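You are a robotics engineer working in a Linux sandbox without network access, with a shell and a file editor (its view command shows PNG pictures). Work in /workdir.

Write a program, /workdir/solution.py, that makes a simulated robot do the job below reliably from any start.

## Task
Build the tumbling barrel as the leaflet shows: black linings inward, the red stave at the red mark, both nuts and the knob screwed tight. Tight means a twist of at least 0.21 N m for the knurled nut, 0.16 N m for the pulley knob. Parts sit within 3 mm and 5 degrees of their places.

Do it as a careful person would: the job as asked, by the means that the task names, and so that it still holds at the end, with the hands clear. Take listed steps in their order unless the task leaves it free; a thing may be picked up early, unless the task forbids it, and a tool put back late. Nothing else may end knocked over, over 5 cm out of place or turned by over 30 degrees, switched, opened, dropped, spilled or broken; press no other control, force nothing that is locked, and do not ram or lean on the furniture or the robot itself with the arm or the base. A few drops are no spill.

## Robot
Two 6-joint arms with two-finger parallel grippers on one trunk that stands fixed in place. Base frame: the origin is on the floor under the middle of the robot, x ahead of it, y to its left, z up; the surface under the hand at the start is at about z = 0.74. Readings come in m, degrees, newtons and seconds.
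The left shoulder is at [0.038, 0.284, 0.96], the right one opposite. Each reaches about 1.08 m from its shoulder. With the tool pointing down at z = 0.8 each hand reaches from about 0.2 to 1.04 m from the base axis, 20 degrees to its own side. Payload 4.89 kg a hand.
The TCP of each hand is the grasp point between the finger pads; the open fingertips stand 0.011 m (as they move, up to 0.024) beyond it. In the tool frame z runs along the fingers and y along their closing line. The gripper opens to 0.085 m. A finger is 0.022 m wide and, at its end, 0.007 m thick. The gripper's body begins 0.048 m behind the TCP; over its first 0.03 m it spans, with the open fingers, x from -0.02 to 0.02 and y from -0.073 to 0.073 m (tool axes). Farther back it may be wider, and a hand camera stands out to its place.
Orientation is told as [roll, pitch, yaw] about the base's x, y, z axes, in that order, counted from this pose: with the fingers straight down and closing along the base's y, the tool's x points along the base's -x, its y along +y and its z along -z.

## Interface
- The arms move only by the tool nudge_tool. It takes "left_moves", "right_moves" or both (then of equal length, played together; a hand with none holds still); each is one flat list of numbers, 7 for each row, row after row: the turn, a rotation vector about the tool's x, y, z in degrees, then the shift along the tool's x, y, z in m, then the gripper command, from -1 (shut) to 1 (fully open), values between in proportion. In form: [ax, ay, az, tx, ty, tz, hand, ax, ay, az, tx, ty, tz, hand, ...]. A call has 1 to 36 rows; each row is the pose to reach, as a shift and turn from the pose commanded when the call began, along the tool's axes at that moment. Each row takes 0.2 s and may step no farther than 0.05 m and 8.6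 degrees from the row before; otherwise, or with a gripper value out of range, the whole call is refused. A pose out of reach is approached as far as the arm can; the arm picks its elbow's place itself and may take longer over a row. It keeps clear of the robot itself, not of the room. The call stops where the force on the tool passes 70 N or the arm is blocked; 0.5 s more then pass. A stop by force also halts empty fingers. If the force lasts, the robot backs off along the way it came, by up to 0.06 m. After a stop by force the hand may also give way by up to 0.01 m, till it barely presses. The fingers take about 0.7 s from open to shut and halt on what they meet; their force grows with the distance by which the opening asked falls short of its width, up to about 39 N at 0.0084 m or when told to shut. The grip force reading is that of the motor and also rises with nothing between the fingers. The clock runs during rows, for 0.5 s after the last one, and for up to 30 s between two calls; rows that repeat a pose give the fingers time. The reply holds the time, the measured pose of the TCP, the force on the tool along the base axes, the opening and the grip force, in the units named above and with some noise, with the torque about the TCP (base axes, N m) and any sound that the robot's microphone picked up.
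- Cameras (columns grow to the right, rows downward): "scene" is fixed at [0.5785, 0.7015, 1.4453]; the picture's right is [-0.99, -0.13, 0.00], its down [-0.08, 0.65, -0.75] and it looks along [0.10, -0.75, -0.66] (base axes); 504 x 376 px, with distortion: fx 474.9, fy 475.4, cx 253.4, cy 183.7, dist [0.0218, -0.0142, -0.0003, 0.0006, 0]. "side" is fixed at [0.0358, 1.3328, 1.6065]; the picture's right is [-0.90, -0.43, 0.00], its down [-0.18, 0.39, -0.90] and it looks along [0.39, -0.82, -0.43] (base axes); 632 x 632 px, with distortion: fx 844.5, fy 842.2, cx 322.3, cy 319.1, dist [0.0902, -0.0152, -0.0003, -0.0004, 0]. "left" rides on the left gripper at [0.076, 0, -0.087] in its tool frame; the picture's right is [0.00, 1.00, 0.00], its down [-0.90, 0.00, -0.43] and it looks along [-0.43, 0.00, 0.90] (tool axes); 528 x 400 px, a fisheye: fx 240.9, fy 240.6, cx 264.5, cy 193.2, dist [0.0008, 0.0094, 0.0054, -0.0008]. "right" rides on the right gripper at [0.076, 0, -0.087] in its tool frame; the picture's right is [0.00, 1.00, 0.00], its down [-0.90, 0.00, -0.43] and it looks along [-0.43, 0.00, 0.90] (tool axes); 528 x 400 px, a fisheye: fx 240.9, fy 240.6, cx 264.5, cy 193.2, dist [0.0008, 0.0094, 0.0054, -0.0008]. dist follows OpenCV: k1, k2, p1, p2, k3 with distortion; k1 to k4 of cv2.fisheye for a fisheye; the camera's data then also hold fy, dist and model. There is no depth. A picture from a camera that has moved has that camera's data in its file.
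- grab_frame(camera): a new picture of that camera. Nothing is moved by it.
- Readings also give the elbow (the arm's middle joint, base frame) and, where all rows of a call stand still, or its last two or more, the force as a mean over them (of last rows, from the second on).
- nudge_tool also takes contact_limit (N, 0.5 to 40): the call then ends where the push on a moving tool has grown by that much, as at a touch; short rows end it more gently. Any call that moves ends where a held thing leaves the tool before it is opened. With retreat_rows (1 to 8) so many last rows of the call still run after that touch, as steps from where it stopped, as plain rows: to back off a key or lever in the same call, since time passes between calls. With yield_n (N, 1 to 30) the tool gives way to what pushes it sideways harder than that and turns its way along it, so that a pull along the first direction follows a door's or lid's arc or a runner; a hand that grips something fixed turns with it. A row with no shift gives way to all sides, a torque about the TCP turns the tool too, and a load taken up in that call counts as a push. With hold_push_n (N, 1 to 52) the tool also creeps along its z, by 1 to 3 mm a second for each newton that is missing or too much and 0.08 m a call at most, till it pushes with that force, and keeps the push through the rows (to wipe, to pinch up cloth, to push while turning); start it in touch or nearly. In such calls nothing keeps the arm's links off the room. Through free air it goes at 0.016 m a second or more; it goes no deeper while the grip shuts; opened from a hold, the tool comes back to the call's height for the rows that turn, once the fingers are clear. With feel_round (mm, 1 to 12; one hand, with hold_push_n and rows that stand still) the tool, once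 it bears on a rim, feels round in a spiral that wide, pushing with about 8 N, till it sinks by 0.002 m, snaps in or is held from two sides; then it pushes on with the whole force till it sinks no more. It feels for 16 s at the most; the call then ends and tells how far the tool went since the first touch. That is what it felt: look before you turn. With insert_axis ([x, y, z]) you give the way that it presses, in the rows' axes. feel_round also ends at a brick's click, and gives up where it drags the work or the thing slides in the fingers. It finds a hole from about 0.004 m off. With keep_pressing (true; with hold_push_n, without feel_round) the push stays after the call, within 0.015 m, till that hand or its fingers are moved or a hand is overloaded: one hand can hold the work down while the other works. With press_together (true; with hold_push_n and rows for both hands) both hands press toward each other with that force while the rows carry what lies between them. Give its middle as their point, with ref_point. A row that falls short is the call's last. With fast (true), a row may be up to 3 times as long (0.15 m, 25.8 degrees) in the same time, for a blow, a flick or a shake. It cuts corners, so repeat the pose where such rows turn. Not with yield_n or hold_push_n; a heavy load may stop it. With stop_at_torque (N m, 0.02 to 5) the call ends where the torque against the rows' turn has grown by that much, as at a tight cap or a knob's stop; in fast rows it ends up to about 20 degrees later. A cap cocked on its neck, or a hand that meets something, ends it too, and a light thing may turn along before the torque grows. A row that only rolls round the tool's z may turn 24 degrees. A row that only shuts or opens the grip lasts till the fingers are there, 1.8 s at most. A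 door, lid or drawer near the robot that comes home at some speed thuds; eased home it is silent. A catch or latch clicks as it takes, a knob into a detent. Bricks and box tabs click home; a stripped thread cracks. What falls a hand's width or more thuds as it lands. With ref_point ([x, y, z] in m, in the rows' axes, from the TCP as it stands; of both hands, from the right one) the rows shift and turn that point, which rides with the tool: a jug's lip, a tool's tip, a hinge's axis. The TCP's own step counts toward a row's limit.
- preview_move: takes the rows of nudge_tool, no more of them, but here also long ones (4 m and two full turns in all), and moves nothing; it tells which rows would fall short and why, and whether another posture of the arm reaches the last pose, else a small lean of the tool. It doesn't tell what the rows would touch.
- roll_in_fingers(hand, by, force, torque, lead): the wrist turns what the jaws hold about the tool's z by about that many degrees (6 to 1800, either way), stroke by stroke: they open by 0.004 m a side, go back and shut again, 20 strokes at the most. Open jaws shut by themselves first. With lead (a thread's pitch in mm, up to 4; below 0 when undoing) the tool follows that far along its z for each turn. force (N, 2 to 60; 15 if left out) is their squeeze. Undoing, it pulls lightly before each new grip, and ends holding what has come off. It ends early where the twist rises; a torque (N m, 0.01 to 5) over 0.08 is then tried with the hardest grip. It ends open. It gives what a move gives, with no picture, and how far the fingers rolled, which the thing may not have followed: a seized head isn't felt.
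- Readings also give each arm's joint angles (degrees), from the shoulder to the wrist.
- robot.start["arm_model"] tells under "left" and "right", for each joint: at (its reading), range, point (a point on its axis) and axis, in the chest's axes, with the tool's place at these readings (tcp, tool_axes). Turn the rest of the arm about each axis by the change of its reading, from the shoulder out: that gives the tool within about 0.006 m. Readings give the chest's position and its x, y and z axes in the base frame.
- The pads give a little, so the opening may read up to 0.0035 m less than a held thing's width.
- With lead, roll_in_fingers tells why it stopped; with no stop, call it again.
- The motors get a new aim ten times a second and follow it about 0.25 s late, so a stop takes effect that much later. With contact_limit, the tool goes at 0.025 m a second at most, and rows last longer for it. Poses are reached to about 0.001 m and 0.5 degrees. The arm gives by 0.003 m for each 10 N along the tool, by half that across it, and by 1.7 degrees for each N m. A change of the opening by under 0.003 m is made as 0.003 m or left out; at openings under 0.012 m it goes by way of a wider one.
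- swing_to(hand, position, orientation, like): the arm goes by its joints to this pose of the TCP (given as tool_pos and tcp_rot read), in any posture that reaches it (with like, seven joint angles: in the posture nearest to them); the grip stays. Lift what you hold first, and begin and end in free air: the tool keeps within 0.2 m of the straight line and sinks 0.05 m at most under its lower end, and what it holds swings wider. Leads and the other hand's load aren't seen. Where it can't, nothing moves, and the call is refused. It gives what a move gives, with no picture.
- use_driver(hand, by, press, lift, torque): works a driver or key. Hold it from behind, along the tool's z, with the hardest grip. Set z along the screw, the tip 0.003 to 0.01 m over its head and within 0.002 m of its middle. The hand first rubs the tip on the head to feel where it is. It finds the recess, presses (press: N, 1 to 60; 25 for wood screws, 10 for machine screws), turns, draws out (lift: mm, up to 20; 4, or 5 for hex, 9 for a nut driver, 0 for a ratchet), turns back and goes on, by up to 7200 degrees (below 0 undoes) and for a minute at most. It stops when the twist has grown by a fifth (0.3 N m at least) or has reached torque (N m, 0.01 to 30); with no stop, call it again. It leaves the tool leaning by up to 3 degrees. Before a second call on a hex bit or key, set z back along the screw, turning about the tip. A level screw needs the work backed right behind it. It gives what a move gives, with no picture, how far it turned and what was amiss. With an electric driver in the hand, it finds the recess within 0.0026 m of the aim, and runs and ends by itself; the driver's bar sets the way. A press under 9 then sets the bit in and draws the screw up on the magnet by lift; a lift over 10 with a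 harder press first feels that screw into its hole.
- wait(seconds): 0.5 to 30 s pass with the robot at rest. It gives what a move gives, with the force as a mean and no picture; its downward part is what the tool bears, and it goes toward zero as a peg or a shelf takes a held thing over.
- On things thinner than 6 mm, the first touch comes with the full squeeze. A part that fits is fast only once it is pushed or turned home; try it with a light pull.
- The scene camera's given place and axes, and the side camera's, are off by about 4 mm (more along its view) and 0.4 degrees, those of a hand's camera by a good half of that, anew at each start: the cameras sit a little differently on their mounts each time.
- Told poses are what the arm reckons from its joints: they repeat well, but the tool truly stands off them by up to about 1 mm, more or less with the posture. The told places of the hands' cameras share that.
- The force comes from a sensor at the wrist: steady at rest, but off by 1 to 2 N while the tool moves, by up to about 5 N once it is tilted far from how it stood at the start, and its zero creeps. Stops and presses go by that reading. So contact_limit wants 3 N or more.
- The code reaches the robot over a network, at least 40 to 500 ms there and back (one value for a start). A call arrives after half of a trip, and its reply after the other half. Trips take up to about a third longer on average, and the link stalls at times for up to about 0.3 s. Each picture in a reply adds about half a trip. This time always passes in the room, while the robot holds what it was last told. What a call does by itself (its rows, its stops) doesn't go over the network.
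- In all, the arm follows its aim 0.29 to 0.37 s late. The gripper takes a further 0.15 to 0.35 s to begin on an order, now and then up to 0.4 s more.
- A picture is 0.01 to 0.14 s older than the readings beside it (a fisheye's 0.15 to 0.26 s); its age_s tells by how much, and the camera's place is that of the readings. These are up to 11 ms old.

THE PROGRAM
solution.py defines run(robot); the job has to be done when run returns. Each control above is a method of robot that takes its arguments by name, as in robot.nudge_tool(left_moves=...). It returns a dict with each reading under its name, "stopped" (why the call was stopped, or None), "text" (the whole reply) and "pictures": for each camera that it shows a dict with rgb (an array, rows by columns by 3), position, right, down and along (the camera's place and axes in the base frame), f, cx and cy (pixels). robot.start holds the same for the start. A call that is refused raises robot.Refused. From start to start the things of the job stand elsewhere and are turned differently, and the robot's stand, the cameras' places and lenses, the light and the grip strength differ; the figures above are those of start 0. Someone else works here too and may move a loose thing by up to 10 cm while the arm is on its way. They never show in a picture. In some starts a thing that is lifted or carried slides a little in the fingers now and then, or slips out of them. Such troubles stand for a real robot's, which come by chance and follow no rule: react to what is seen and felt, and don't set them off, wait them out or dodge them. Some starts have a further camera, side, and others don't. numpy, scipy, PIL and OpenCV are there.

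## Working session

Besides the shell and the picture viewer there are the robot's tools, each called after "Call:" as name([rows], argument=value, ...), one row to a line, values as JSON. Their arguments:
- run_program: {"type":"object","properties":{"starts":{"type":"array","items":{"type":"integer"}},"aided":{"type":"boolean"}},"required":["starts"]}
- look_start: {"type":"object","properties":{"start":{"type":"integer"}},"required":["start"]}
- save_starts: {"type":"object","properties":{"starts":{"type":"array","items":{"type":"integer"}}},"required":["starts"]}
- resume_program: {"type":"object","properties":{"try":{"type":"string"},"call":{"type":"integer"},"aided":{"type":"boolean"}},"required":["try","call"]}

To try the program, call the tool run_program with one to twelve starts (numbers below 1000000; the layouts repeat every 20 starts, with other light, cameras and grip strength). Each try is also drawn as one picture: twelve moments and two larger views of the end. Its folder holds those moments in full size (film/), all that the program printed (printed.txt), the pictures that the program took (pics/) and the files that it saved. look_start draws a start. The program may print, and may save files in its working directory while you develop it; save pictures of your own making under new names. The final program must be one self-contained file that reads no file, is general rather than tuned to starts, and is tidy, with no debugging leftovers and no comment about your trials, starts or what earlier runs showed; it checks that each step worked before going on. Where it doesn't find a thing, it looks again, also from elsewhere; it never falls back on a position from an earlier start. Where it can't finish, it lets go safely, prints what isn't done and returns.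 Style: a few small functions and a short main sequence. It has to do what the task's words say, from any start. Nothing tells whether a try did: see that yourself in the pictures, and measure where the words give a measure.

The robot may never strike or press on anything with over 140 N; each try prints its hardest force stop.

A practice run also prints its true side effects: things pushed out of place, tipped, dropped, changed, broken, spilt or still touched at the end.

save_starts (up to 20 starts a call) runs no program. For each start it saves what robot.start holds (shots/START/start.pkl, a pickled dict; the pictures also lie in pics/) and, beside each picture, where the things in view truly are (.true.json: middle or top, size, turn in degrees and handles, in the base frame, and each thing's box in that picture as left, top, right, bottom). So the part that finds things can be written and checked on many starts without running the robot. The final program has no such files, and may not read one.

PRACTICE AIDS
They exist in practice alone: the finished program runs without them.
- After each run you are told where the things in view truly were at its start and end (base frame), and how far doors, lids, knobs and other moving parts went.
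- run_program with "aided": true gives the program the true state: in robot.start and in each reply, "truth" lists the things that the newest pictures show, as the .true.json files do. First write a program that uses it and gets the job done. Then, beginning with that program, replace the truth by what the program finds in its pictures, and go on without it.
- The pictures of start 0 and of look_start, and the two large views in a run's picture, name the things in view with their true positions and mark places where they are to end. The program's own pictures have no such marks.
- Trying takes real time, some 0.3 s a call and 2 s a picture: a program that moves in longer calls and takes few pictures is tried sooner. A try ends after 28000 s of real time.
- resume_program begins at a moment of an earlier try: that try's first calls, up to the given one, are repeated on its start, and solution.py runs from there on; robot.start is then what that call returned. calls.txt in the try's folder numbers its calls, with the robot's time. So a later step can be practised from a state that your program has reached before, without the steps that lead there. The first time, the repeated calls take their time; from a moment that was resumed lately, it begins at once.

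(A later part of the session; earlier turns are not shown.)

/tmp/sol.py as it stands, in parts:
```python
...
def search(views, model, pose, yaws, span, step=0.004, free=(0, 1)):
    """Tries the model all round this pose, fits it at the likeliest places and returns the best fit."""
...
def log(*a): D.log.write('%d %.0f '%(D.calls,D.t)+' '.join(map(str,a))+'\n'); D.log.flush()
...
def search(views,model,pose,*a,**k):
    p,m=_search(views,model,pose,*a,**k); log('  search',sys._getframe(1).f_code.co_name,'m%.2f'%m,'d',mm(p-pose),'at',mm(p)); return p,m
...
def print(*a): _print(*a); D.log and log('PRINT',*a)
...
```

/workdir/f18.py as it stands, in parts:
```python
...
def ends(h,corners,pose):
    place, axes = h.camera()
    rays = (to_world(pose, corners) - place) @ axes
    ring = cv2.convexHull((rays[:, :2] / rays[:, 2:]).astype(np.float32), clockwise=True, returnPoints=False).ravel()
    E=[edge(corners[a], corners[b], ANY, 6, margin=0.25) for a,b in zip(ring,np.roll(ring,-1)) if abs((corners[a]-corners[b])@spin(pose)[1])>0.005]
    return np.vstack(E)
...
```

Call:
run_program(starts=[62,63,64,65,66,67,68,69,70,71,72,73])

```text
start 62: the program ran to its end; ended at 1391 s after 700 calls; force stops 0; side effects: none; picture: runs/065_start62/film.png
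truly, at the start (base frame, m): barrel foot middle [0.585, -0.131, 0.824], turned -86.0 degrees; barrel stave middle [0.491, 0.197, 0.806], turned 73.0 degrees; barrel stave middle [0.539, 0.183, 0.806], turned 73.0 degrees; barrel stave middle [0.586, 0.168, 0.806], turned 73.0 degrees; barrel stave middle [0.634, 0.153, 0.806], turned 73.0 degrees; red hatch stave middle [0.467, 0.121, 0.806], turned 73.0 degrees; barrel stave middle [0.515, 0.106, 0.806], turned 73.0 degrees; barrel stave middle [0.563, 0.091, 0.806], turned 73.0 degrees; barrel stave middle [0.611, 0.077, 0.806], turned 73.0 degrees; lifter bar middle [0.544, 0.249, 0.8], turned -107.0 degrees; lifter bar middle [0.62, 0.226, 0.8], turned -107.0 degrees; barrel top plate middle [0.605, -0.362, 0.776], turned -87.0 degrees; nylon spacer middle [0.44, -0.192, 0.744], turned 139.0 degrees; nylon spacer middle [0.437, -0.081, 0.744], turned 179.0 degrees; belt pulley middle [0.853, -0.394, 0.748], turned 163.0 degrees; knurled nut middle [0.461, -0.302, 0.746], turned 81.0 degrees
truly, at the end (base frame, m): barrel foot middle [0.585, -0.131, 0.824], turned -86.0 degrees; barrel stave middle [0.526, -0.112, 0.812], turned 71.0 degrees; barrel stave middle [0.557, -0.075, 0.812], turned 26.0 degrees; barrel stave middle [0.605, -0.071, 0.812], turned -19.0 degrees; barrel stave middle [0.641, -0.102, 0.812], turned -63.0 degrees; red hatch stave middle [0.53, -0.16, 0.812], turned 117.0 degrees; barrel stave middle [0.646, -0.151, 0.812], turned -108.0 degrees; barrel stave middle [0.615, -0.187, 0.812], turned -153.0 degrees; barrel stave middle [0.567, -0.191, 0.812], turned 162.0 degrees; lifter bar middle [0.583, -0.102, 0.806], turned 94.0 degrees; lifter bar middle [0.588, -0.161, 0.806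], turned 94.0 degrees; barrel top plate middle [0.585, -0.132, 0.9], turned -87.0 degrees; nylon spacer middle [0.579, -0.046, 0.886], turned 176.0 degrees; nylon spacer middle [0.59, -0.216, 0.886], turned 166.0 degrees; belt pulley middle [0.585, -0.131, 0.914], turned -177.0 degrees; knurled nut middle [0.591, -0.216, 0.897], turned 169.0 degrees
The barrel is built.
calls 700 t 1391.1 views 80

start 63: the program ran to its end; ended at 1658 s after 905 calls; force stops 0; side effects: none; picture: runs/065_start63/film.png
truly, at the start (base frame, m): barrel foot middle [0.736, -0.005, 0.824], turned -82.0 degrees; barrel stave middle [0.701, 0.29, 0.806], turned 83.0 degrees; barrel stave middle [0.751, 0.284, 0.806], turned 83.0 degrees; barrel stave middle [0.801, 0.278, 0.806], turned 83.0 degrees; barrel stave middle [0.85, 0.271, 0.806], turned 83.0 degrees; red hatch stave middle [0.692, 0.211, 0.806], turned 83.0 degrees; barrel stave middle [0.741, 0.204, 0.806], turned 83.0 degrees; barrel stave middle [0.791, 0.198, 0.806], turned 83.0 degrees; barrel stave middle [0.84, 0.192, 0.806], turned 83.0 degrees; lifter bar middle [0.744, 0.35, 0.8], turned -97.0 degrees; lifter bar middle [0.824, 0.34, 0.8], turned -97.0 degrees; barrel top plate middle [0.759, -0.259, 0.776], turned -164.0 degrees; nylon spacer middle [0.549, -0.161, 0.744], turned -51.0 degrees; nylon spacer middle [0.569, 0.108, 0.744], turned 99.0 degrees; belt pulley middle [0.642, -0.476, 0.748], turned -113.0 degrees; knurled nut middle [0.535, -0.229, 0.746], turned 163.0 degrees
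truly, at the end (base frame, m): barrel foot middle [0.722, -0.001, 0.824], turned -82.0 degrees; barrel stave middle [0.69, 0.053, 0.812], turned 30.0 degrees; barrel stave middle [0.777, 0.031, 0.812], turned -60.0 degrees; barrel stave middle [0.739, 0.06, 0.812], turned -15.0 degrees; barrel stave middle [0.661, 0.016, 0.812], turned 75.0 degrees; red hatch stave middle [0.668, -0.033, 0.812], turned 120.0 degrees; barrel stave middle [0.706, -0.062, 0.812], turned 165.0 degrees; barrel stave middle [0.754, -0.055, 0.812], turned -150.0 degrees; barrel stave middle [0.783, -0.016, 0.812], turned -105.0 degrees; lifter bar middle [0.718, 0.029, 0.806], turned 98.0 degrees; lifter bar middle [0.726, -0.03, 0.806], turned 98.0 degrees; barrel top plate middle [0.722, 0.0, 0.9], turned -83.0 degrees; nylon spacer middle [0.711, 0.084, 0.886], turned -55.0 degrees; nylon spacer middle [0.733, -0.085, 0.886], turned 83.0 degrees; belt pulley middle [0.722, 0.0, 0.914], turned 3.0 degrees; knurled nut middle [0.734, -0.085, 0.897], turned -116.0 degrees
Trouble with a lifter bar: the lifter bar has slipped out of the fingers.
Trouble with a stave: the stave has slid too far in the fingers.
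Trouble with a stave: the stave has slid too far in the fingers.
The barrel is built.
calls 905 t 1657.9 views 120

start 64: the program ran to its end; ended at 1863 s after 849 calls; force stops 0; side effects: none; picture: runs/065_start64/film.png
truly, at the start (base frame, m): barrel foot middle [0.845, -0.003, 0.824], turned -104.0 degrees; barrel stave middle [0.688, 0.3, 0.806], turned 75.0 degrees; barrel stave middle [0.737, 0.287, 0.806], turned 75.0 degrees; barrel stave middle [0.785, 0.274, 0.806], turned 75.0 degrees; barrel stave middle [0.833, 0.262, 0.806], turned 75.0 degrees; red hatch stave middle [0.668, 0.223, 0.806], turned 75.0 degrees; barrel stave middle [0.716, 0.21, 0.806], turned 75.0 degrees; barrel stave middle [0.765, 0.197, 0.806], turned 75.0 degrees; barrel stave middle [0.813, 0.184, 0.806], turned 75.0 degrees; lifter bar middle [0.739, 0.354, 0.8], turned -105.0 degrees; lifter bar middle [0.816, 0.333, 0.8], turned -105.0 degrees; barrel top plate middle [0.868, -0.259, 0.776], turned 7.0 degrees; nylon spacer middle [0.706, -0.389, 0.744], turned 106.0 degrees; nylon spacer middle [0.674, -0.061, 0.744], turned 175.0 degrees; belt pulley middle [0.803, -0.472, 0.748], turned -50.0 degrees; knurled nut middle [0.683, -0.183, 0.746], turned 96.0 degrees
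truly, at the end (base frame, m): barrel foot middle [0.722, -0.002, 0.824], turned -103.0 degrees; barrel stave middle [0.671, 0.035, 0.812], turned 55.0 degrees; barrel stave middle [0.712, 0.06, 0.812], turned 9.0 degrees; barrel stave middle [0.785, 0.008, 0.812], turned -81.0 degrees; barrel stave middle [0.759, 0.049, 0.812], turned -36.0 degrees; red hatch stave middle [0.66, -0.012, 0.812], turned 99.0 degrees; barrel stave middle [0.773, -0.039, 0.812], turned -126.0 degrees; barrel stave middle [0.686, -0.053, 0.812], turned 144.0 degrees; barrel stave middle [0.733, -0.064, 0.812], turned -171.0 degrees; lifter bar middle [0.729, 0.027, 0.806], turned 76.0 degrees; lifter bar middle [0.716, -0.031, 0.806], turned 77.0 degrees; barrel top plate middle [0.723, -0.001, 0.9], turned 76.0 degrees; nylon spacer middle [0.741, 0.081, 0.886], turned 155.0 degrees; nylon spacer middle [0.702, -0.084, 0.886], turned 178.0 degrees; belt pulley middle [0.723, -0.001, 0.914], turned 72.0 degrees; knurled nut middle [0.703, -0.085, 0.897], turned 167.0 degrees
Trouble with the knob: the knob is no longer where it was.
The barrel is built.
calls 849 t 1863.0 views 105

start 65: the program ran to its end; ended at 1462 s after 720 calls; force stops 0; side effects: none; picture: runs/065_start65/film.png
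truly, at the start (base frame, m): barrel foot middle [0.607, 0.003, 0.824], turned -93.0 degrees; barrel stave middle [0.563, 0.249, 0.806], turned 113.0 degrees; barrel stave middle [0.609, 0.269, 0.806], turned 113.0 degrees; barrel stave middle [0.655, 0.289, 0.806], turned 113.0 degrees; barrel stave middle [0.701, 0.308, 0.806], turned 113.0 degrees; red hatch stave middle [0.595, 0.176, 0.806], turned 113.0 degrees; barrel stave middle [0.641, 0.195, 0.806], turned 113.0 degrees; barrel stave middle [0.687, 0.215, 0.806], turned 113.0 degrees; barrel stave middle [0.733, 0.235, 0.806], turned 113.0 degrees; lifter bar middle [0.57, 0.323, 0.8], turned -67.0 degrees; lifter bar middle [0.643, 0.354, 0.8], turned -67.0 degrees; barrel top plate middle [0.669, -0.254, 0.776], turned -110.0 degrees; nylon spacer middle [0.768, 0.085, 0.744], turned -141.0 degrees; nylon spacer middle [0.407, 0.027, 0.744], turned -179.0 degrees; belt pulley middle [0.559, -0.456, 0.748], turned 29.0 degrees; knurled nut middle [0.462, -0.158, 0.746], turned -72.0 degrees
truly, at the end (base frame, m): barrel foot middle [0.607, 0.002, 0.824], turned -94.0 degrees; barrel stave middle [0.665, -0.024, 0.812], turned -116.0 degrees; barrel stave middle [0.634, 0.059, 0.812], turned -26.0 degrees; barrel stave middle [0.586, 0.062, 0.812], turned 19.0 degrees; barrel stave middle [0.551, 0.03, 0.812], turned 64.0 degrees; red hatch stave middle [0.548, -0.018, 0.812], turned 109.0 degrees; barrel stave middle [0.581, -0.054, 0.812], turned 154.0 degrees; barrel stave middle [0.629, -0.057, 0.812], turned -161.0 degrees; barrel stave middle [0.666, 0.024, 0.812], turned -71.0 degrees; lifter bar middle [0.609, 0.032, 0.806], turned -93.0 degrees; lifter bar middle [0.605, -0.027, 0.806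], turned -93.0 degrees; barrel top plate middle [0.607, 0.003, 0.9], turned -94.0 degrees; nylon spacer middle [0.601, -0.083, 0.886], turned -101.0 degrees; nylon spacer middle [0.613, 0.088, 0.886], turned 164.0 degrees; belt pulley middle [0.608, 0.003, 0.914], turned 87.0 degrees; knurled nut middle [0.602, -0.082, 0.897], turned 5.0 degrees
The barrel is built.
calls 720 t 1461.7 views 82

start 66: the program ran to its end; ended at 1477 s after 690 calls; force stops 0; side effects: none; picture: runs/065_start66/film.png
truly, at the start (base frame, m): barrel foot middle [0.709, -0.002, 0.824], turned 80.0 degrees; barrel stave middle [0.628, 0.302, 0.806], turned 75.0 degrees; barrel stave middle [0.677, 0.289, 0.806], turned 75.0 degrees; barrel stave middle [0.725, 0.276, 0.806], turned 75.0 degrees; barrel stave middle [0.774, 0.264, 0.806], turned 75.0 degrees; red hatch stave middle [0.608, 0.224, 0.806], turned 75.0 degrees; barrel stave middle [0.657, 0.212, 0.806], turned 75.0 degrees; barrel stave middle [0.705, 0.199, 0.806], turned 75.0 degrees; barrel stave middle [0.753, 0.186, 0.806], turned 75.0 degrees; lifter bar middle [0.679, 0.356, 0.8], turned -105.0 degrees; lifter bar middle [0.756, 0.335, 0.8], turned -105.0 degrees; barrel top plate middle [0.727, -0.248, 0.776], turned -87.0 degrees; nylon spacer middle [0.526, 0.182, 0.744], turned -13.0 degrees; nylon spacer middle [0.543, -0.07, 0.744], turned 156.0 degrees; belt pulley middle [0.796, -0.495, 0.748], turned -101.0 degrees; knurled nut middle [0.577, -0.347, 0.746], turned -91.0 degrees
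truly, at the end (base frame, m): barrel foot middle [0.709, -0.002, 0.824], turned 80.0 degrees; barrel stave middle [0.762, -0.037, 0.812], turned -122.0 degrees; barrel stave middle [0.723, -0.064, 0.812], turned -168.0 degrees; barrel stave middle [0.676, -0.056, 0.812], turned 147.0 degrees; barrel stave middle [0.648, -0.016, 0.812], turned 102.0 degrees; red hatch stave middle [0.771, 0.011, 0.812], turned -78.0 degrees; barrel stave middle [0.657, 0.032, 0.812], turned 57.0 degrees; barrel stave middle [0.696, 0.06, 0.812], turned 12.0 degrees; barrel stave middle [0.743, 0.051, 0.812], turned -33.0 degrees; lifter bar middle [0.704, -0.032, 0.806], turned 80.0 degrees; lifter bar middle [0.714, 0.027, 0.806], turned 79.0 degrees; barrel top plate middle [0.71, -0.002, 0.9], turned -101.0 degrees; nylon spacer middle [0.725, 0.081, 0.886], turned -35.0 degrees; nylon spacer middle [0.695, -0.086, 0.886], turned 175.0 degrees; belt pulley middle [0.71, -0.002, 0.914], turned -14.0 degrees; knurled nut middle [0.694, -0.086, 0.897], turned -20.0 degrees
The barrel is built.
calls 690 t 1476.7 views 85

start 67: the program ran to its end; ended at 1674 s after 785 calls; force stops 0; side effects: none; picture: runs/065_start67/film.png
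truly, at the start (base frame, m): barrel foot middle [0.86, -0.002, 0.824], turned -100.0 degrees; barrel stave middle [0.709, 0.33, 0.806], turned 59.0 degrees; barrel stave middle [0.752, 0.305, 0.806], turned 59.0 degrees; barrel stave middle [0.795, 0.279, 0.806], turned 59.0 degrees; barrel stave middle [0.838, 0.253, 0.806], turned 59.0 degrees; red hatch stave middle [0.668, 0.262, 0.806], turned 59.0 degrees; barrel stave middle [0.711, 0.236, 0.806], turned 59.0 degrees; barrel stave middle [0.754, 0.21, 0.806], turned 59.0 degrees; barrel stave middle [0.796, 0.184, 0.806], turned 59.0 degrees; lifter bar middle [0.773, 0.368, 0.8], turned -121.0 degrees; lifter bar middle [0.841, 0.327, 0.8], turned -121.0 degrees; barrel top plate middle [0.85, -0.255, 0.776], turned -90.0 degrees; nylon spacer middle [0.634, -0.217, 0.744], turned 30.0 degrees; nylon spacer middle [0.691, -0.176, 0.744], turned 157.0 degrees; belt pulley middle [0.907, -0.531, 0.748], turned -167.0 degrees; knurled nut middle [0.678, -0.093, 0.746], turned -6.0 degrees
truly, at the end (base frame, m): barrel foot middle [0.724, -0.001, 0.824], turned -99.0 degrees; barrel stave middle [0.67, 0.032, 0.812], turned 59.0 degrees; barrel stave middle [0.708, 0.06, 0.812], turned 14.0 degrees; barrel stave middle [0.757, 0.053, 0.812], turned -32.0 degrees; barrel stave middle [0.785, 0.014, 0.812], turned -77.0 degrees; red hatch stave middle [0.663, -0.016, 0.812], turned 104.0 degrees; barrel stave middle [0.778, -0.033, 0.812], turned -121.0 degrees; barrel stave middle [0.74, -0.062, 0.812], turned -166.0 degrees; barrel stave middle [0.691, -0.055, 0.812], turned 148.0 degrees; lifter bar middle [0.729, 0.028, 0.806], turned 81.0 degrees; lifter bar middle [0.719, -0.031, 0.806], turned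 81.0 degrees; barrel top plate middle [0.724, -0.001, 0.9], turned -100.0 degrees; nylon spacer middle [0.736, 0.083, 0.886], turned 39.0 degrees; nylon spacer middle [0.71, -0.085, 0.886], turned 131.0 degrees; belt pulley middle [0.724, -0.001, 0.914], turned -98.0 degrees; knurled nut middle [0.711, -0.085, 0.897], turned 72.0 degrees
Trouble with the nut: the fingers missed the nut.
The barrel is built.
calls 785 t 1674.2 views 100

start 68: the program ran to its end; ended at 1430 s after 746 calls; force stops 0; side effects: none; picture: runs/065_start68/film.png
truly, at the start (base frame, m): barrel foot middle [0.779, -0.106, 0.824], turned -86.0 degrees; barrel stave middle [0.743, 0.187, 0.806], turned 71.0 degrees; barrel stave middle [0.79, 0.17, 0.806], turned 71.0 degrees; barrel stave middle [0.838, 0.154, 0.806], turned 71.0 degrees; barrel stave middle [0.885, 0.138, 0.806], turned 71.0 degrees; red hatch stave middle [0.717, 0.111, 0.806], turned 71.0 degrees; barrel stave middle [0.764, 0.095, 0.806], turned 71.0 degrees; barrel stave middle [0.812, 0.078, 0.806], turned 71.0 degrees; barrel stave middle [0.859, 0.062, 0.806], turned 71.0 degrees; lifter bar middle [0.797, 0.237, 0.8], turned -109.0 degrees; lifter bar middle [0.873, 0.211, 0.8], turned -109.0 degrees; barrel top plate middle [0.822, -0.334, 0.776], turned -92.0 degrees; nylon spacer middle [0.613, 0.073, 0.744], turned -21.0 degrees; nylon spacer middle [0.556, -0.188, 0.744], turned 106.0 degrees; belt pulley middle [0.679, -0.528, 0.748], turned -140.0 degrees; knurled nut middle [0.607, -0.366, 0.746], turned 126.0 degrees
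truly, at the end (base frame, m): barrel foot middle [0.669, -0.076, 0.824], turned -86.0 degrees; barrel stave middle [0.725, -0.048, 0.812], turned -63.0 degrees; barrel stave middle [0.689, -0.016, 0.812], turned -18.0 degrees; barrel stave middle [0.641, -0.02, 0.812], turned 27.0 degrees; barrel stave middle [0.609, -0.056, 0.812], turned 72.0 degrees; red hatch stave middle [0.613, -0.104, 0.812], turned 117.0 degrees; barrel stave middle [0.65, -0.136, 0.812], turned 162.0 degrees; barrel stave middle [0.698, -0.132, 0.812], turned -153.0 degrees; barrel stave middle [0.73, -0.095, 0.812], turned -108.0 degrees; lifter bar middle [0.667, -0.046, 0.806], turned 94.0 degrees; lifter bar middle [0.672, -0.106, 0.806], turned 95.0 degrees; barrel top plate middle [0.669, -0.076, 0.9], turned -86.0 degrees; nylon spacer middle [0.675, -0.161, 0.886], turned 6.0 degrees; nylon spacer middle [0.662, 0.009, 0.886], turned 84.0 degrees; belt pulley middle [0.669, -0.076, 0.914], turned -86.0 degrees; knurled nut middle [0.663, 0.009, 0.897], turned -151.0 degrees
Trouble with the top plate: the top plate has slipped out of the fingers.
The barrel is built.
calls 746 t 1430.2 views 99

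start 69: the program ran to its end; ended at 1424 s after 727 calls; force stops 0; side effects: none; picture: runs/065_start69/film.png
truly, at the start (base frame, m): barrel foot middle [0.715, -0.054, 0.824], turned -79.0 degrees; barrel stave middle [0.566, 0.2, 0.806], turned 101.0 degrees; barrel stave middle [0.615, 0.21, 0.806], turned 101.0 degrees; barrel stave middle [0.664, 0.219, 0.806], turned 101.0 degrees; barrel stave middle [0.713, 0.229, 0.806], turned 101.0 degrees; red hatch stave middle [0.581, 0.121, 0.806], turned 101.0 degrees; barrel stave middle [0.63, 0.131, 0.806], turned 101.0 degrees; barrel stave middle [0.679, 0.141, 0.806], turned 101.0 degrees; barrel stave middle [0.728, 0.15, 0.806], turned 101.0 degrees; lifter bar middle [0.588, 0.27, 0.8], turned -79.0 degrees; lifter bar middle [0.666, 0.286, 0.8], turned -79.0 degrees; barrel top plate middle [0.728, -0.308, 0.776], turned -171.0 degrees; nylon spacer middle [0.554, -0.309, 0.744], turned -122.0 degrees; nylon spacer middle [0.493, -0.443, 0.744], turned -144.0 degrees; belt pulley middle [0.836, -0.536, 0.748], turned 161.0 degrees; knurled nut middle [0.55, -0.367, 0.746], turned -73.0 degrees
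truly, at the end (base frame, m): barrel foot middle [0.696, -0.041, 0.824], turned -79.0 degrees; barrel stave middle [0.634, -0.027, 0.812], turned 78.0 degrees; barrel stave middle [0.709, 0.021, 0.812], turned -12.0 degrees; barrel stave middle [0.749, -0.007, 0.812], turned -57.0 degrees; barrel stave middle [0.661, 0.012, 0.812], turned 33.0 degrees; red hatch stave middle [0.643, -0.075, 0.812], turned 123.0 degrees; barrel stave middle [0.731, -0.094, 0.812], turned -147.0 degrees; barrel stave middle [0.683, -0.103, 0.812], turned 168.0 degrees; barrel stave middle [0.758, -0.053, 0.812], turned -102.0 degrees; lifter bar middle [0.691, -0.011, 0.806], turned -79.0 degrees; lifter bar middle [0.702, -0.071, 0.806], turned -80.0 degrees; barrel top plate middle [0.696, -0.041, 0.9], turned -80.0 degrees; nylon spacer middle [0.711, -0.125, 0.886], turned -171.0 degrees; nylon spacer middle [0.679, 0.043, 0.886], turned -107.0 degrees; belt pulley middle [0.696, -0.041, 0.914], turned -174.0 degrees; knurled nut middle [0.711, -0.124, 0.897], turned 28.0 degrees
The barrel is built.
calls 727 t 1423.6 views 86

start 70: the program ran to its end; ended at 1510 s after 717 calls; force stops 0; side effects: none; picture: runs/065_start70/film.png
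truly, at the start (base frame, m): barrel foot middle [0.724, -0.016, 0.824], turned -84.0 degrees; barrel stave middle [0.619, 0.251, 0.806], turned 91.0 degrees; barrel stave middle [0.669, 0.252, 0.806], turned 91.0 degrees; barrel stave middle [0.719, 0.253, 0.806], turned 91.0 degrees; barrel stave middle [0.769, 0.254, 0.806], turned 91.0 degrees; red hatch stave middle [0.621, 0.171, 0.806], turned 91.0 degrees; barrel stave middle [0.671, 0.172, 0.806], turned 91.0 degrees; barrel stave middle [0.721, 0.173, 0.806], turned 91.0 degrees; barrel stave middle [0.771, 0.174, 0.806], turned 91.0 degrees; lifter bar middle [0.652, 0.316, 0.8], turned -89.0 degrees; lifter bar middle [0.732, 0.318, 0.8], turned -89.0 degrees; barrel top plate middle [0.748, -0.256, 0.776], turned -92.0 degrees; nylon spacer middle [0.54, -0.03, 0.744], turned 36.0 degrees; nylon spacer middle [0.486, 0.048, 0.744], turned -16.0 degrees; belt pulley middle [0.867, -0.428, 0.748], turned 147.0 degrees; knurled nut middle [0.605, -0.273, 0.746], turned 54.0 degrees
truly, at the end (base frame, m): barrel foot middle [0.717, -0.013, 0.824], turned -84.0 degrees; barrel stave middle [0.656, 0.006, 0.812], turned 74.0 degrees; barrel stave middle [0.734, 0.048, 0.812], turned -16.0 degrees; barrel stave middle [0.772, 0.018, 0.812], turned -61.0 degrees; barrel stave middle [0.687, 0.042, 0.812], turned 28.0 degrees; red hatch stave middle [0.661, -0.042, 0.812], turned 118.0 degrees; barrel stave middle [0.747, -0.068, 0.812], turned -151.0 degrees; barrel stave middle [0.7, -0.073, 0.812], turned 164.0 degrees; barrel stave middle [0.778, -0.029, 0.812], turned -106.0 degrees; lifter bar middle [0.714, 0.017, 0.806], turned 96.0 degrees; lifter bar middle [0.72, -0.042, 0.806], turned 96.0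 degrees; barrel top plate middle [0.717, -0.012, 0.9], turned -85.0 degrees; nylon spacer middle [0.707, 0.072, 0.886], turned 16.0 degrees; nylon spacer middle [0.725, -0.097, 0.886], turned -53.0 degrees; belt pulley middle [0.717, -0.012, 0.914], turned -178.0 degrees; knurled nut middle [0.707, 0.072, 0.897], turned 135.0 degrees
The barrel is built.
calls 717 t 1509.9 views 88

start 71: the program ran to its end; ended at 1414 s after 754 calls; force stops 0; side effects: none; picture: runs/065_start71/film.png
truly, at the start (base frame, m): barrel foot middle [0.616, 0.016, 0.824], turned -88.0 degrees; barrel stave middle [0.533, 0.294, 0.806], turned 82.0 degrees; barrel stave middle [0.583, 0.287, 0.806], turned 82.0 degrees; barrel stave middle [0.632, 0.28, 0.806], turned 82.0 degrees; barrel stave middle [0.682, 0.273, 0.806], turned 82.0 degrees; red hatch stave middle [0.522, 0.214, 0.806], turned 82.0 degrees; barrel stave middle [0.572, 0.207, 0.806], turned 82.0 degrees; barrel stave middle [0.621, 0.2, 0.806], turned 82.0 degrees; barrel stave middle [0.671, 0.193, 0.806], turned 82.0 degrees; lifter bar middle [0.577, 0.353, 0.8], turned -98.0 degrees; lifter bar middle [0.656, 0.342, 0.8], turned -98.0 degrees; barrel top plate middle [0.677, -0.25, 0.776], turned 77.0 degrees; nylon spacer middle [0.47, 0.092, 0.744], turned 33.0 degrees; nylon spacer middle [0.481, -0.18, 0.744], turned -82.0 degrees; belt pulley middle [0.501, -0.433, 0.748], turned -118.0 degrees; knurled nut middle [0.464, -0.251, 0.746], turned -58.0 degrees
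truly, at the end (base frame, m): barrel foot middle [0.616, 0.017, 0.824], turned -89.0 degrees; barrel stave middle [0.557, 0.04, 0.812], turned 69.0 degrees; barrel stave middle [0.59, 0.074, 0.812], turned 24.0 degrees; barrel stave middle [0.673, 0.043, 0.812], turned -66.0 degrees; barrel stave middle [0.639, 0.076, 0.812], turned -21.0 degrees; red hatch stave middle [0.559, -0.01, 0.812], turned 114.0 degrees; barrel stave middle [0.675, -0.005, 0.812], turned -111.0 degrees; barrel stave middle [0.594, -0.042, 0.812], turned 159.0 degrees; barrel stave middle [0.643, -0.04, 0.812], turned -156.0 degrees; lifter bar middle [0.615, 0.046, 0.806], turned 92.0 degrees; lifter bar middle [0.617, -0.014, 0.806], turned 91.0 degrees; barrel top plate middle [0.616, 0.017, 0.9], turned 91.0 degrees; nylon spacer middle [0.617, -0.068, 0.886], turned 34.0 degrees; nylon spacer middle [0.613, 0.101, 0.886], turned -64.0 degrees; belt pulley middle [0.616, 0.017, 0.914], turned -93.0 degrees; knurled nut middle [0.618, -0.068, 0.897], turned 22.0 degrees
Trouble with the nut: the nut has slipped out of the fingers.
Trouble with the nut: the fingers missed the nut.
The barrel is built.
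calls 754 t 1413.9 views 102

start 72: the program ran to its end; ended at 1669 s after 758 calls; force stops 0; side effects: none; picture: runs/065_start72/film.png
truly, at the start (base frame, m): barrel foot middle [0.767, -0.054, 0.824], turned -86.0 degrees; barrel stave middle [0.718, 0.223, 0.806], turned 110.0 degrees; barrel stave middle [0.765, 0.24, 0.806], turned 110.0 degrees; barrel stave middle [0.812, 0.257, 0.806], turned 110.0 degrees; barrel stave middle [0.859, 0.274, 0.806], turned 110.0 degrees; red hatch stave middle [0.745, 0.148, 0.806], turned 110.0 degrees; barrel stave middle [0.792, 0.165, 0.806], turned 110.0 degrees; barrel stave middle [0.839, 0.182, 0.806], turned 110.0 degrees; barrel stave middle [0.886, 0.199, 0.806], turned 110.0 degrees; lifter bar middle [0.729, 0.296, 0.8], turned -70.0 degrees; lifter bar middle [0.804, 0.323, 0.8], turned -70.0 degrees; barrel top plate middle [0.802, -0.376, 0.776], turned 83.0 degrees; nylon spacer middle [0.711, -0.201, 0.744], turned -63.0 degrees; nylon spacer middle [0.624, 0.029, 0.744], turned -147.0 degrees; belt pulley middle [0.636, -0.57, 0.748], turned -139.0 degrees; knurled nut middle [0.764, -0.218, 0.746], turned 177.0 degrees
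truly, at the end (base frame, m): barrel foot middle [0.709, -0.025, 0.824], turned -86.0 degrees; barrel stave middle [0.769, -0.044, 0.812], turned -109.0 degrees; barrel stave middle [0.765, 0.003, 0.812], turned -64.0 degrees; barrel stave middle [0.68, 0.031, 0.812], turned 26.0 degrees; barrel stave middle [0.649, -0.005, 0.812], turned 71.0 degrees; red hatch stave middle [0.653, -0.052, 0.812], turned 116.0 degrees; barrel stave middle [0.689, -0.085, 0.812], turned 161.0 degrees; barrel stave middle [0.737, -0.081, 0.812], turned -154.0 degrees; barrel stave middle [0.729, 0.035, 0.812], turned -19.0 degrees; lifter bar middle [0.707, 0.005, 0.806], turned -86.0 degrees; lifter bar middle [0.711, -0.055, 0.806], turned -86.0 degrees; barrel top plate middle [0.709, -0.025, 0.9], turned 93.0 degrees; nylon spacer middle [0.703, 0.06, 0.886], turned -173.0 degrees; nylon spacer middle [0.713, -0.11, 0.886], turned -146.0 degrees; belt pulley middle [0.709, -0.025, 0.914], turned -91.0 degrees; knurled nut middle [0.714, -0.11, 0.897], turned -100.0 degrees
The barrel is built.
calls 758 t 1668.8 views 91

start 73: the program ran to its end; ended at 1348 s after 693 calls; force stops 0; side effects: none; picture: runs/065_start73/film.png
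truly, at the start (base frame, m): barrel foot middle [0.607, -0.064, 0.824], turned -77.0 degrees; barrel stave middle [0.499, 0.209, 0.806], turned 113.0 degrees; barrel stave middle [0.545, 0.229, 0.806], turned 113.0 degrees; barrel stave middle [0.591, 0.249, 0.806], turned 113.0 degrees; barrel stave middle [0.637, 0.269, 0.806], turned 113.0 degrees; red hatch stave middle [0.531, 0.136, 0.806], turned 113.0 degrees; barrel stave middle [0.577, 0.156, 0.806], turned 113.0 degrees; barrel stave middle [0.623, 0.175, 0.806], turned 113.0 degrees; barrel stave middle [0.669, 0.195, 0.806], turned 113.0 degrees; lifter bar middle [0.506, 0.283, 0.8], turned -67.0 degrees; lifter bar middle [0.579, 0.315, 0.8], turned -67.0 degrees; barrel top plate middle [0.653, -0.308, 0.776], turned -92.0 degrees; nylon spacer middle [0.435, -0.08, 0.744], turned -30.0 degrees; nylon spacer middle [0.452, -0.283, 0.744], turned -93.0 degrees; belt pulley middle [0.634, -0.502, 0.748], turned 151.0 degrees; knurled nut middle [0.499, -0.279, 0.746], turned 117.0 degrees
truly, at the end (base frame, m): barrel foot middle [0.607, -0.064, 0.824], turned -77.0 degrees; barrel stave middle [0.659, -0.028, 0.812], turned -55.0 degrees; barrel stave middle [0.617, -0.002, 0.812], turned -10.0 degrees; barrel stave middle [0.57, -0.013, 0.812], turned 35.0 degrees; barrel stave middle [0.545, -0.054, 0.812], turned 80.0 degrees; red hatch stave middle [0.556, -0.101, 0.812], turned 125.0 degrees; barrel stave middle [0.597, -0.126, 0.812], turned 170.0 degrees; barrel stave middle [0.644, -0.115, 0.812], turned -144.0 degrees; barrel stave middle [0.67, -0.075, 0.812], turned -100.0 degrees; lifter bar middle [0.6, -0.035, 0.806], turned -77.0 degrees; lifter bar middle [0.614, -0.094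, 0.806], turned -77.0 degrees; barrel top plate middle [0.607, -0.064, 0.9], turned -78.0 degrees; nylon spacer middle [0.625, -0.148, 0.886], turned -71.0 degrees; nylon spacer middle [0.588, 0.019, 0.886], turned -72.0 degrees; belt pulley middle [0.608, -0.064, 0.914], turned -169.0 degrees; knurled nut middle [0.626, -0.147, 0.897], turned -155.0 degrees
The barrel is built.
calls 693 t 1347.9 views 80
```

```bash
cd /workdir && ls runs/065_start62 runs/065_start62/film && cat > tw.py <<'E'
import sys,re,glob
for d in sorted(glob.glob('runs/%s_start*'%sys.argv[1])):
    step=None; out={}
    for l in open(d+'/log.txt'):
        m=re.search(r'STEP (\d+)',l)
        if m: step=int(m[1])
        m=re.search(r'turn yaw (\S+) z (\S+) T ([-\d.]+)',l)
        if m and step in (21,22,23,26,27): o=out.setdefault(step,[0,0]); o[0]=max(o[0],float(m[3])); o[1]=float(m[2])
    print(d[-7:],' '.join('%d:%.2f@%.1f'%(k,*v) for k,v in out.items()))
E
python3 tw.py 065
```

```text
runs/065_start62:
calls.txt
dev.pkl
film
film.png
log.txt
pics
printed.txt
solution.py

runs/065_start62/film:
00_0s.png
01_46s.png
02_94s.png
03_148s.png
04_221s.png
05_319s.png
06_490s.png
07_680s.png
08_840s.png
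09_982s.png
10_1212s.png
11_1391s.png
start62 21:0.34@915.1 22:0.34@915.5 23:0.34@915.7 26:0.32@944.9 27:0.52@946.3
start63 21:0.34@914.9 22:0.30@915.7 23:0.27@915.2 26:0.16@944.8 27:0.29@946.9
start64 21:0.32@915.1 22:0.33@915.0 23:0.38@915.9 26:0.22@945.1 27:0.30@946.9
start65 21:0.36@914.4 22:0.35@915.0 23:0.36@915.3 26:0.31@945.0 27:0.41@946.2
start66 21:0.41@915.0 22:0.41@915.4 23:0.44@915.6 26:0.31@945.0 27:0.57@946.7
start67 21:0.35@915.2 22:0.41@914.9 23:0.35@915.9 26:0.31@945.3 27:0.30@946.4
start68 21:0.42@914.9 22:0.41@915.8 23:0.38@915.5 26:0.30@945.5 27:0.83@946.7
start69 21:0.33@915.1 22:0.32@914.9 23:0.31@915.4 26:0.33@945.4 27:0.33@946.3
start70 21:0.38@915.4 22:0.41@915.3 23:0.44@915.9 26:0.36@945.0 27:0.31@946.2
start71 21:0.37@914.9 22:0.37@915.6 23:0.41@915.5 26:0.28@945.0 27:0.28@946.7
start72 21:0.30@915.2 22:0.30@915.3 23:0.27@914.7 26:0.29@945.0 27:0.28@945.9
start73 21:0.35@915.1 22:0.35@915.1 23:0.48@915.8 26:0.31@945.2 27:0.31@946.4
```

```bash
cd /workdir && python3 -c "
import cv2
im=cv2.imread('runs/065_start62/film.png'); print(im.shape, cv2.imread('runs/065_start62/film/11_1391s.png').shape)"
```

```text
(1000, 1280, 3) (400, 640, 3)
```

View /workdir/runs/065_start63/film.png

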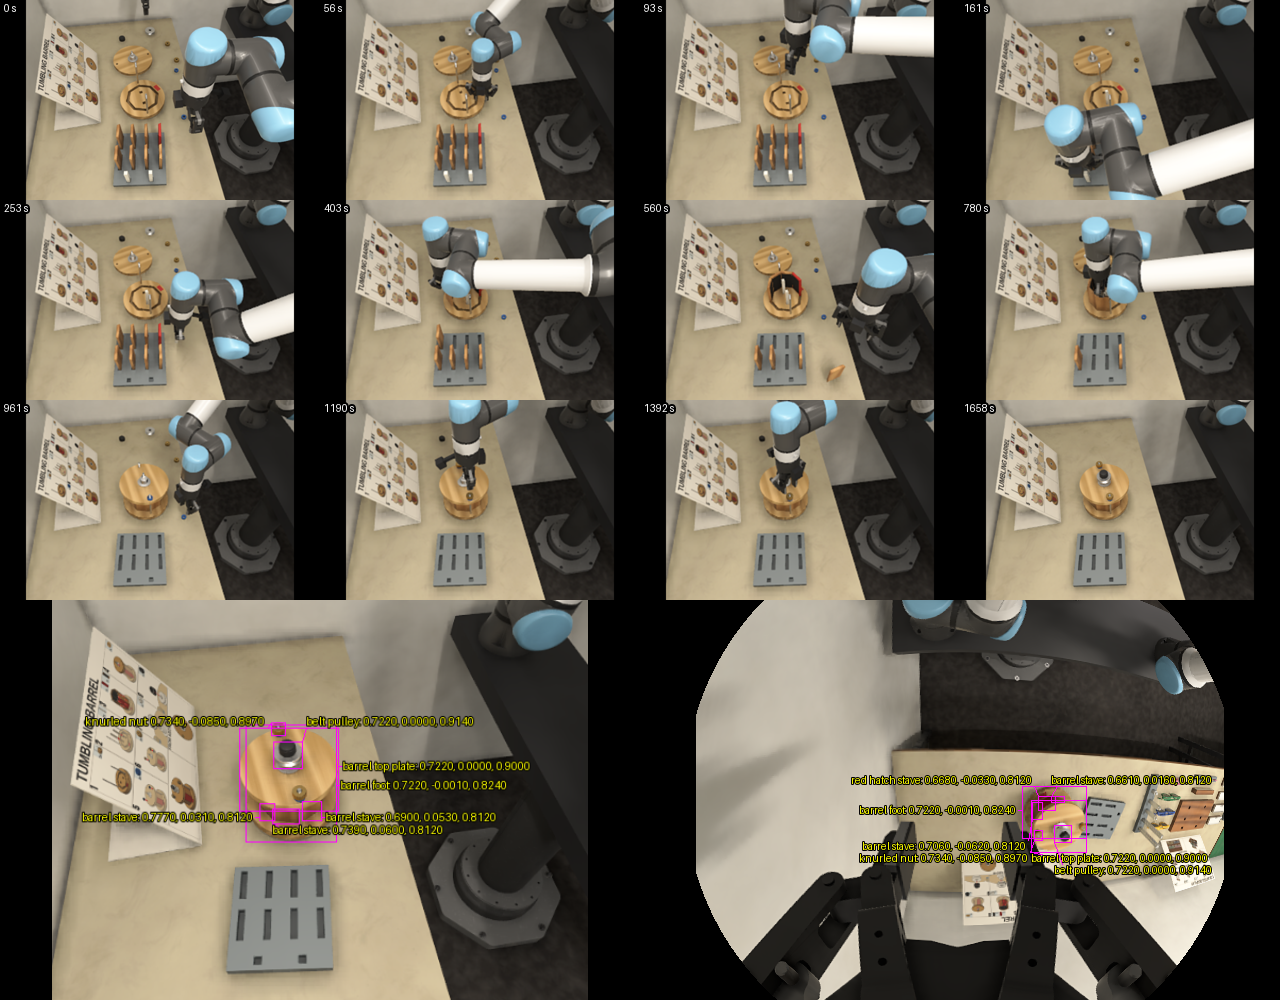

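```bash
cd /workdir && cat > ends.py <<'E'
import sys,glob,cv2,numpy as np
ims=[]
for d in sorted(glob.glob('runs/%s_start*'%sys.argv[1]),key=lambda d:int(d.split('start')[1])):
    im=cv2.imread(sorted(glob.glob(d+'/film/*.png'))[-1])[20:380,130:490].copy()
    cv2.putText(im,d.split('start')[1],(4,22),0,.8,(0,255,255),2); ims.append(im)
while len(ims)%4: ims.append(0*ims[0])
cv2.imwrite('v/ends.png',np.vstack([np.hstack(ims[i:i+4]) for i in range(0,len(ims),4)]))
E
python3 ends.py 065; for s in 67 71; do grep -B7 -A1 "PRINT Trouble.*missed" runs/065_start$s/log.txt | cut -c1-150; echo; done
```

```text
476 987 STEP 18 the nut
476 987   plan_grasp -> [688.3 -263.6 764.8|0.0 0.0 5.2]
481 996  look 75 pick_up [687.5 -263.6 825.1|0.1 0.1 5.0] 
481 996   search find_flat m0.92 d [0.3 0.4 0.0|0.0 0.0 0.0] at [688.6 -263.2 740.0|0.0 0.0 -14.8]
481 996   find_flat nut  0.32 [688.6 -263.2 740.0|0.0 0.0 -14.8]
483 1000   feel close_on [-0.3 0.4 -0.0|0.1 0.1 -0.2] F [-0.1  0.1  0.5] w 0.0497
484 1002   grip 0.0 F [-0.7 -0.3  0.8] 22.7
484 1002 PRINT Trouble with the nut: the fingers missed the nut.
490 1013  look 76 measure_barrel [699.9 30.5 1050.1|0.1 0.2 -53.0] 

472 844   find_flat nut  -0.19 [601.8 18.2 892.2|-1.2 -17.1 271.6]
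472 844   plan_grasp -> [465.0 -250.0 764.8|0.0 0.0 0.0]
475 853  look 78 pick_up [464.6 -250.0 824.6|-0.0 -0.3 -0.1] 
475 853   search find_flat m0.74 d [-0.2 -0.7 0.0|0.0 0.0 0.0] at [464.8 -250.7 740.0|0.0 0.0 0.0]
475 853   find_flat nut  0.14 [464.8 -250.7 740.0|0.0 0.0 0.0]
477 856   feel close_on [0.9 0.3 0.5|-0.1 0.0 -0.1] F [-0.4  0.5  0.7] w 0.05
478 858   grip 0.0 F [-0.5  0.6  0.3] 29.4
478 858 PRINT Trouble with the nut: the fingers missed the nut.
484 868  look 79 measure_barrel [588.3 46.0 1049.9|0.1 0.1 -47.0] 
```

View /workdir/v/ends.png

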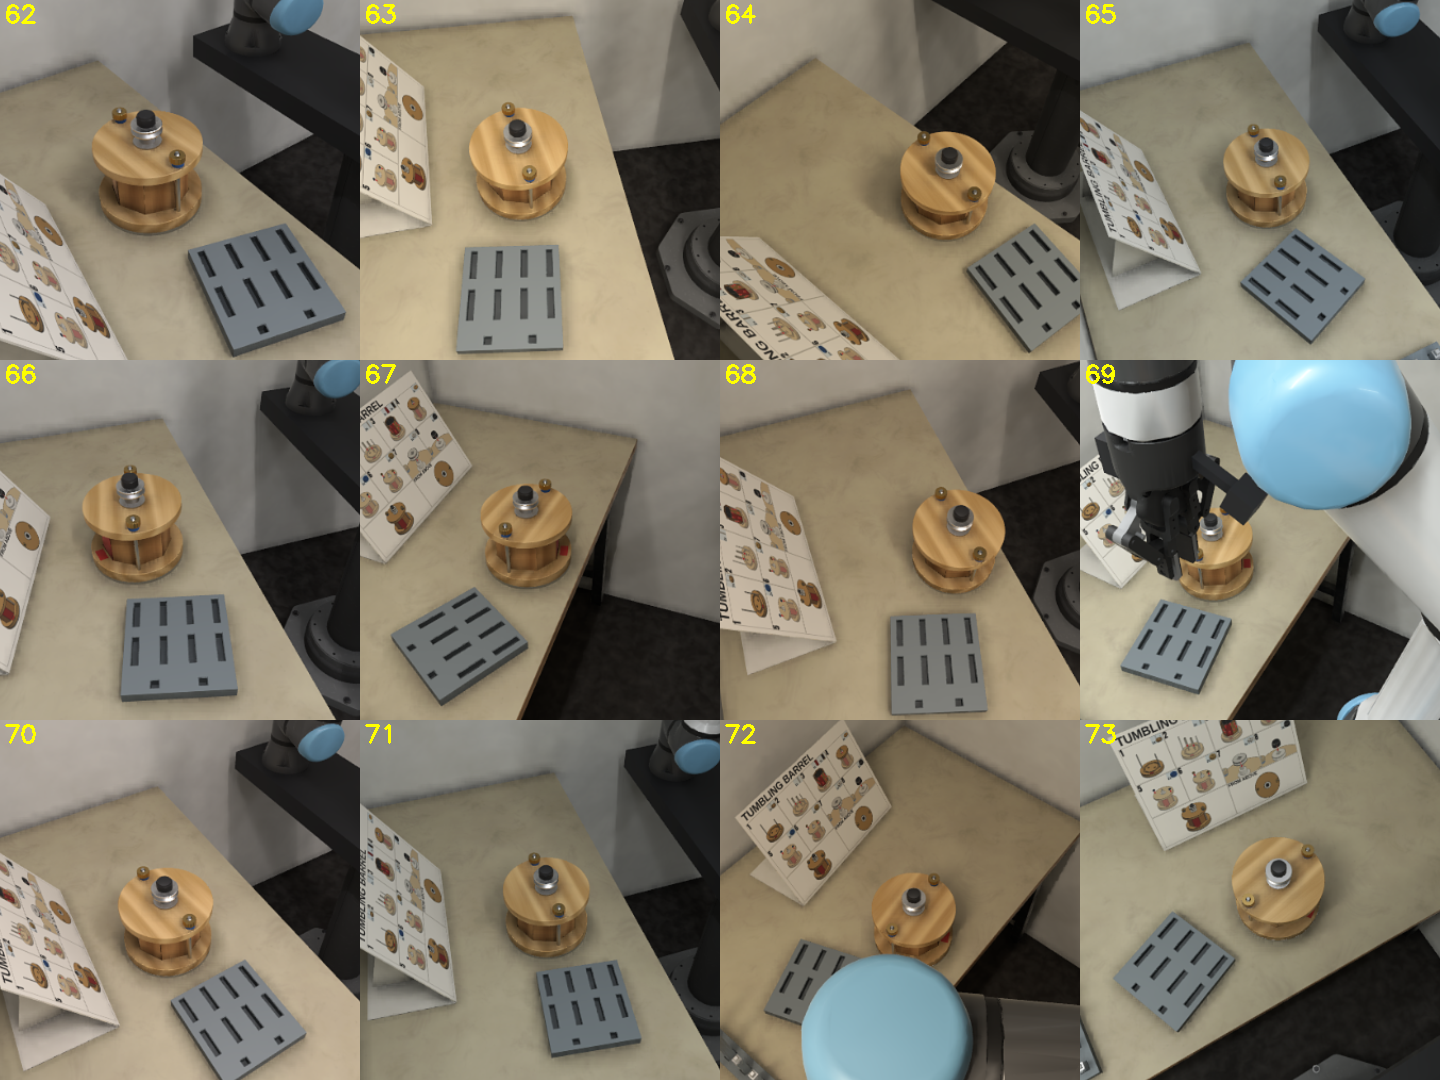

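```bash
cd /workdir && cat dev/p[0-9]_*.py > /tmp/final.py && wc /tmp/final.py && python3 - <<'E'
import ast,re,collections
s=open('/tmp/final.py').read(); t=ast.parse(s)
words=collections.Counter(re.findall(r'[A-Za-z_]\w*',s))
defs=[n.name for n in ast.walk(t) if isinstance(n,(ast.FunctionDef,ast.ClassDef))]
top=[x.id for n in t.body if isinstance(n,ast.Assign) for tg in n.targets for x in ast.walk(tg) if isinstance(x,ast.Name)]
print('once:',[d for d in defs+top if words[d]<2])
for f in ast.walk(t):
    if isinstance(f,ast.FunctionDef):
        st={x.id for x in ast.walk(f) if isinstance(x,ast.Name) and isinstance(x.ctx,ast.Store)}|{a.arg for a in f.args.args}
        ld={x.id for x in ast.walk(f) if isinstance(x,ast.Name) and isinstance(x.ctx,ast.Load)}
        u=st-ld-{'_','self'}
        if u: print(f.name,'unused',u)
L=sorted(((f.end_lineno-f.lineno+1,f.name) for f in ast.walk(t) if isinstance(f,ast.FunctionDef)),reverse=True); print(len(L),L[:10])
print('>120:',sum(len(l)>120 for l in s.split('\n')),'max',max(map(len,s.split('\n'))))
print([f.name for f in t.body if isinstance(f,ast.FunctionDef) and not ast.get_docstring(f)])
E
awk 'length>120{print FILENAME":"FNR": "$0}' dev/p[0-9]_*.py; grep -n "#" /tmp/final.py | grep -v -- "-----"
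```

```text
 1656 10661 83390 /tmp/final.py
once: []
is_red unused {'light'}
slide_foot unused {'room'}
162 [(40, 'guess_post'), (30, 'plan'), (28, 'put_on'), (27, 'fit'), (23, 'bring_foot_near'), (21, 'retake_post'), (21, 'pick_fallen'), (20, 'carry'), (19, 'find_post'), (18, 'set_post')]
>120: 23 max 130
['turn', 'wrap', 'heading', 'bearing', 'pose_at', 'lean_of', 'tool_axes', 'to_world', 'inverse', 'look', 'edge', 'polygon', 'rectangle', 'circle', 'octagon', 'is_table', 'is_wood', 'is_red', 'end_for_end', 'gap_to', 'look_over', 'barrel_has_moved', 'let_go', 'turn_to_posts', 'run']
dev/p1_core.py:124:         return bearing(place[:3] - self.base) - self.inward * np.degrees(np.arcsin(min(1, 0.134 / apart(place, self.base))))
dev/p2_see.py:131:     return np.hstack([to_world(pose, model[:, :3]), model[:, 3:6] @ spin(pose).T, model[:, 6:9], model[:, 9:] @ spin(pose).T])
dev/p2_see.py:181:         gaps = [np.sum((view.project(to_world(at, edges[rows, :3]), state[6:]) - pixels) * across, 1) * (contrast > 0.012)
dev/p3_models.py:51:     return to_world(pose, kind.corners if isinstance(kind, Post) else post(octagon(kind.radius), kind.height + 0.001, 0))
dev/p3_models.py:92: PULLEY = Part("pulley", 0.0275, 0.016, lambda red, blue, light: (blue - red > 0.08) & (blue - red < 0.5) & (light > 0.3),
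dev/p4_find.py:70:         found.append((at, min(match + 0.15 * (part is KNOB) - 0.6, coloured_share(views, part, to_world(at, rims(part))) - 0.15)))
dev/p4_find.py:81:     points, yaws = to_world(pose_at((-part.height / 2, 0), part.width / 2, 0, (0, 90)), rims(part)), np.arange(-90, 90, 7.5)
dev/p4_find.py:83:     smooth = ndimage.gaussian_filter(scores.reshape(len(yaws), len(offsets), -1), 0.8, mode=("wrap", "constant", "constant"))
dev/p4_find.py:184:             if self.lacks(part) and all(apart(pose, other) > max(kind.radius, part.radius) for kind, other in self.loose):
dev/p4_find.py:189:         known = [corners_of(kind, pose) for kind, pose in self.things() if isinstance(kind, Part) and kind.radius < 0.03]
dev/p4_find.py:206:         self.to_tall = CELL * ndimage.distance_transform_edt(ndimage.distance_transform_edt(unknown) * CELL < 0.02) - 0.02
dev/p4_find.py:267:             arm.travel(arm.within_reach(pose_at(bench.foot[:2] + ahead * heading(middle + turned), z, middle + turned)), z)
dev/p4_find.py:374:         places, outward = middles[:, None] + points[:count] @ turns.swapaxes(1, 2), normals[:count] @ turns.swapaxes(1, 2)
dev/p4_find.py:388:     middles = np.insert(random.normal(near[:2], 0.02 + tilt / 1500, (15000, 2)), 2, TABLE + np.abs(turns[:, 2]) @ half, 1)
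dev/p4_find.py:393:         change = random.normal(0, spread, (16, keep, 6)) * random.integers(0, 2, (16, keep, 6)) * (10, 10, 10, 10, 10, 20)
dev/p5_hand.py:88:     top, places = kind._replace(width=0, shoulder=kind.height), [compose(pose, pose_at((0, y), 0)) for y in (-0.004, 0, 0.004)]
dev/p5_hand.py:91:         touch, room = best_of(arm, bench, touches, 0, pose, [clearance(arm, bench, at + shift, 0, pose) for at in touches])
dev/p5_hand.py:135:             rooms = [clearance(arm, bench, grasp, arm.opening, None) for grasp in grasps + [grasp_under(arm, kind, end)]]
dev/p5_hand.py:137:     here, there, rooms = max(options, key=lambda option: np.minimum(option[2], 0.02).sum() - 0.02 * apart(pose, option[1]))
dev/p5_hand.py:220:     room = np.min([bench.room(points), points[:, 0] - bench.front, *[gap_to(block, points) for block in avoid]], 0) - radius
dev/p5_hand.py:339:         cells.append(cells[-1] - 1 + np.unravel_index((cost[i:i + 3, j:j + 3] + lengths + 1e9 * (lengths == 0)).argmin(), (3, 3)))
dev/p5_hand.py:368:     poses = [arm.easiest(tool_at(arm, compose(bench.foot, seat + yaw * YAW))) for yaw in range(0, 360, arm.load[0].period)]
dev/p6_steps.py:20:         in_the_way = [item for item in bench.loose if item[0] is not PLATE and apart(ways[:, best], item[1]).min() < 0.15]
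316:# An edge sample is a row: point, direction, the colour that its left side (seen from above) has
317:# more of, and the side from which it shows: its right (1), its left (-1) or any (0), as a vector.
432:# Heights over the table.
498:# A part's pose is that of the middle of its underside. It looks the same after a turn by its
499:# period, and is gripped across its width, above the height of its shoulder. For one that does not
500:# stand right, raised is what it becomes by the quarter turn that brings its x axis up.
1114:        # Between the corners of leaning pads a stave swivels unless it is held near its middle.
1326:        # The bevels of a stave that lies with its lining up may squeeze it out of the pads.
1493:    # The way in leans away from the nearer rod.
1527:        # A nut that is upside down slides past the start of the thread.
1589:        # By turns, since a nut that is tight on one side alone tips the top plate.
```

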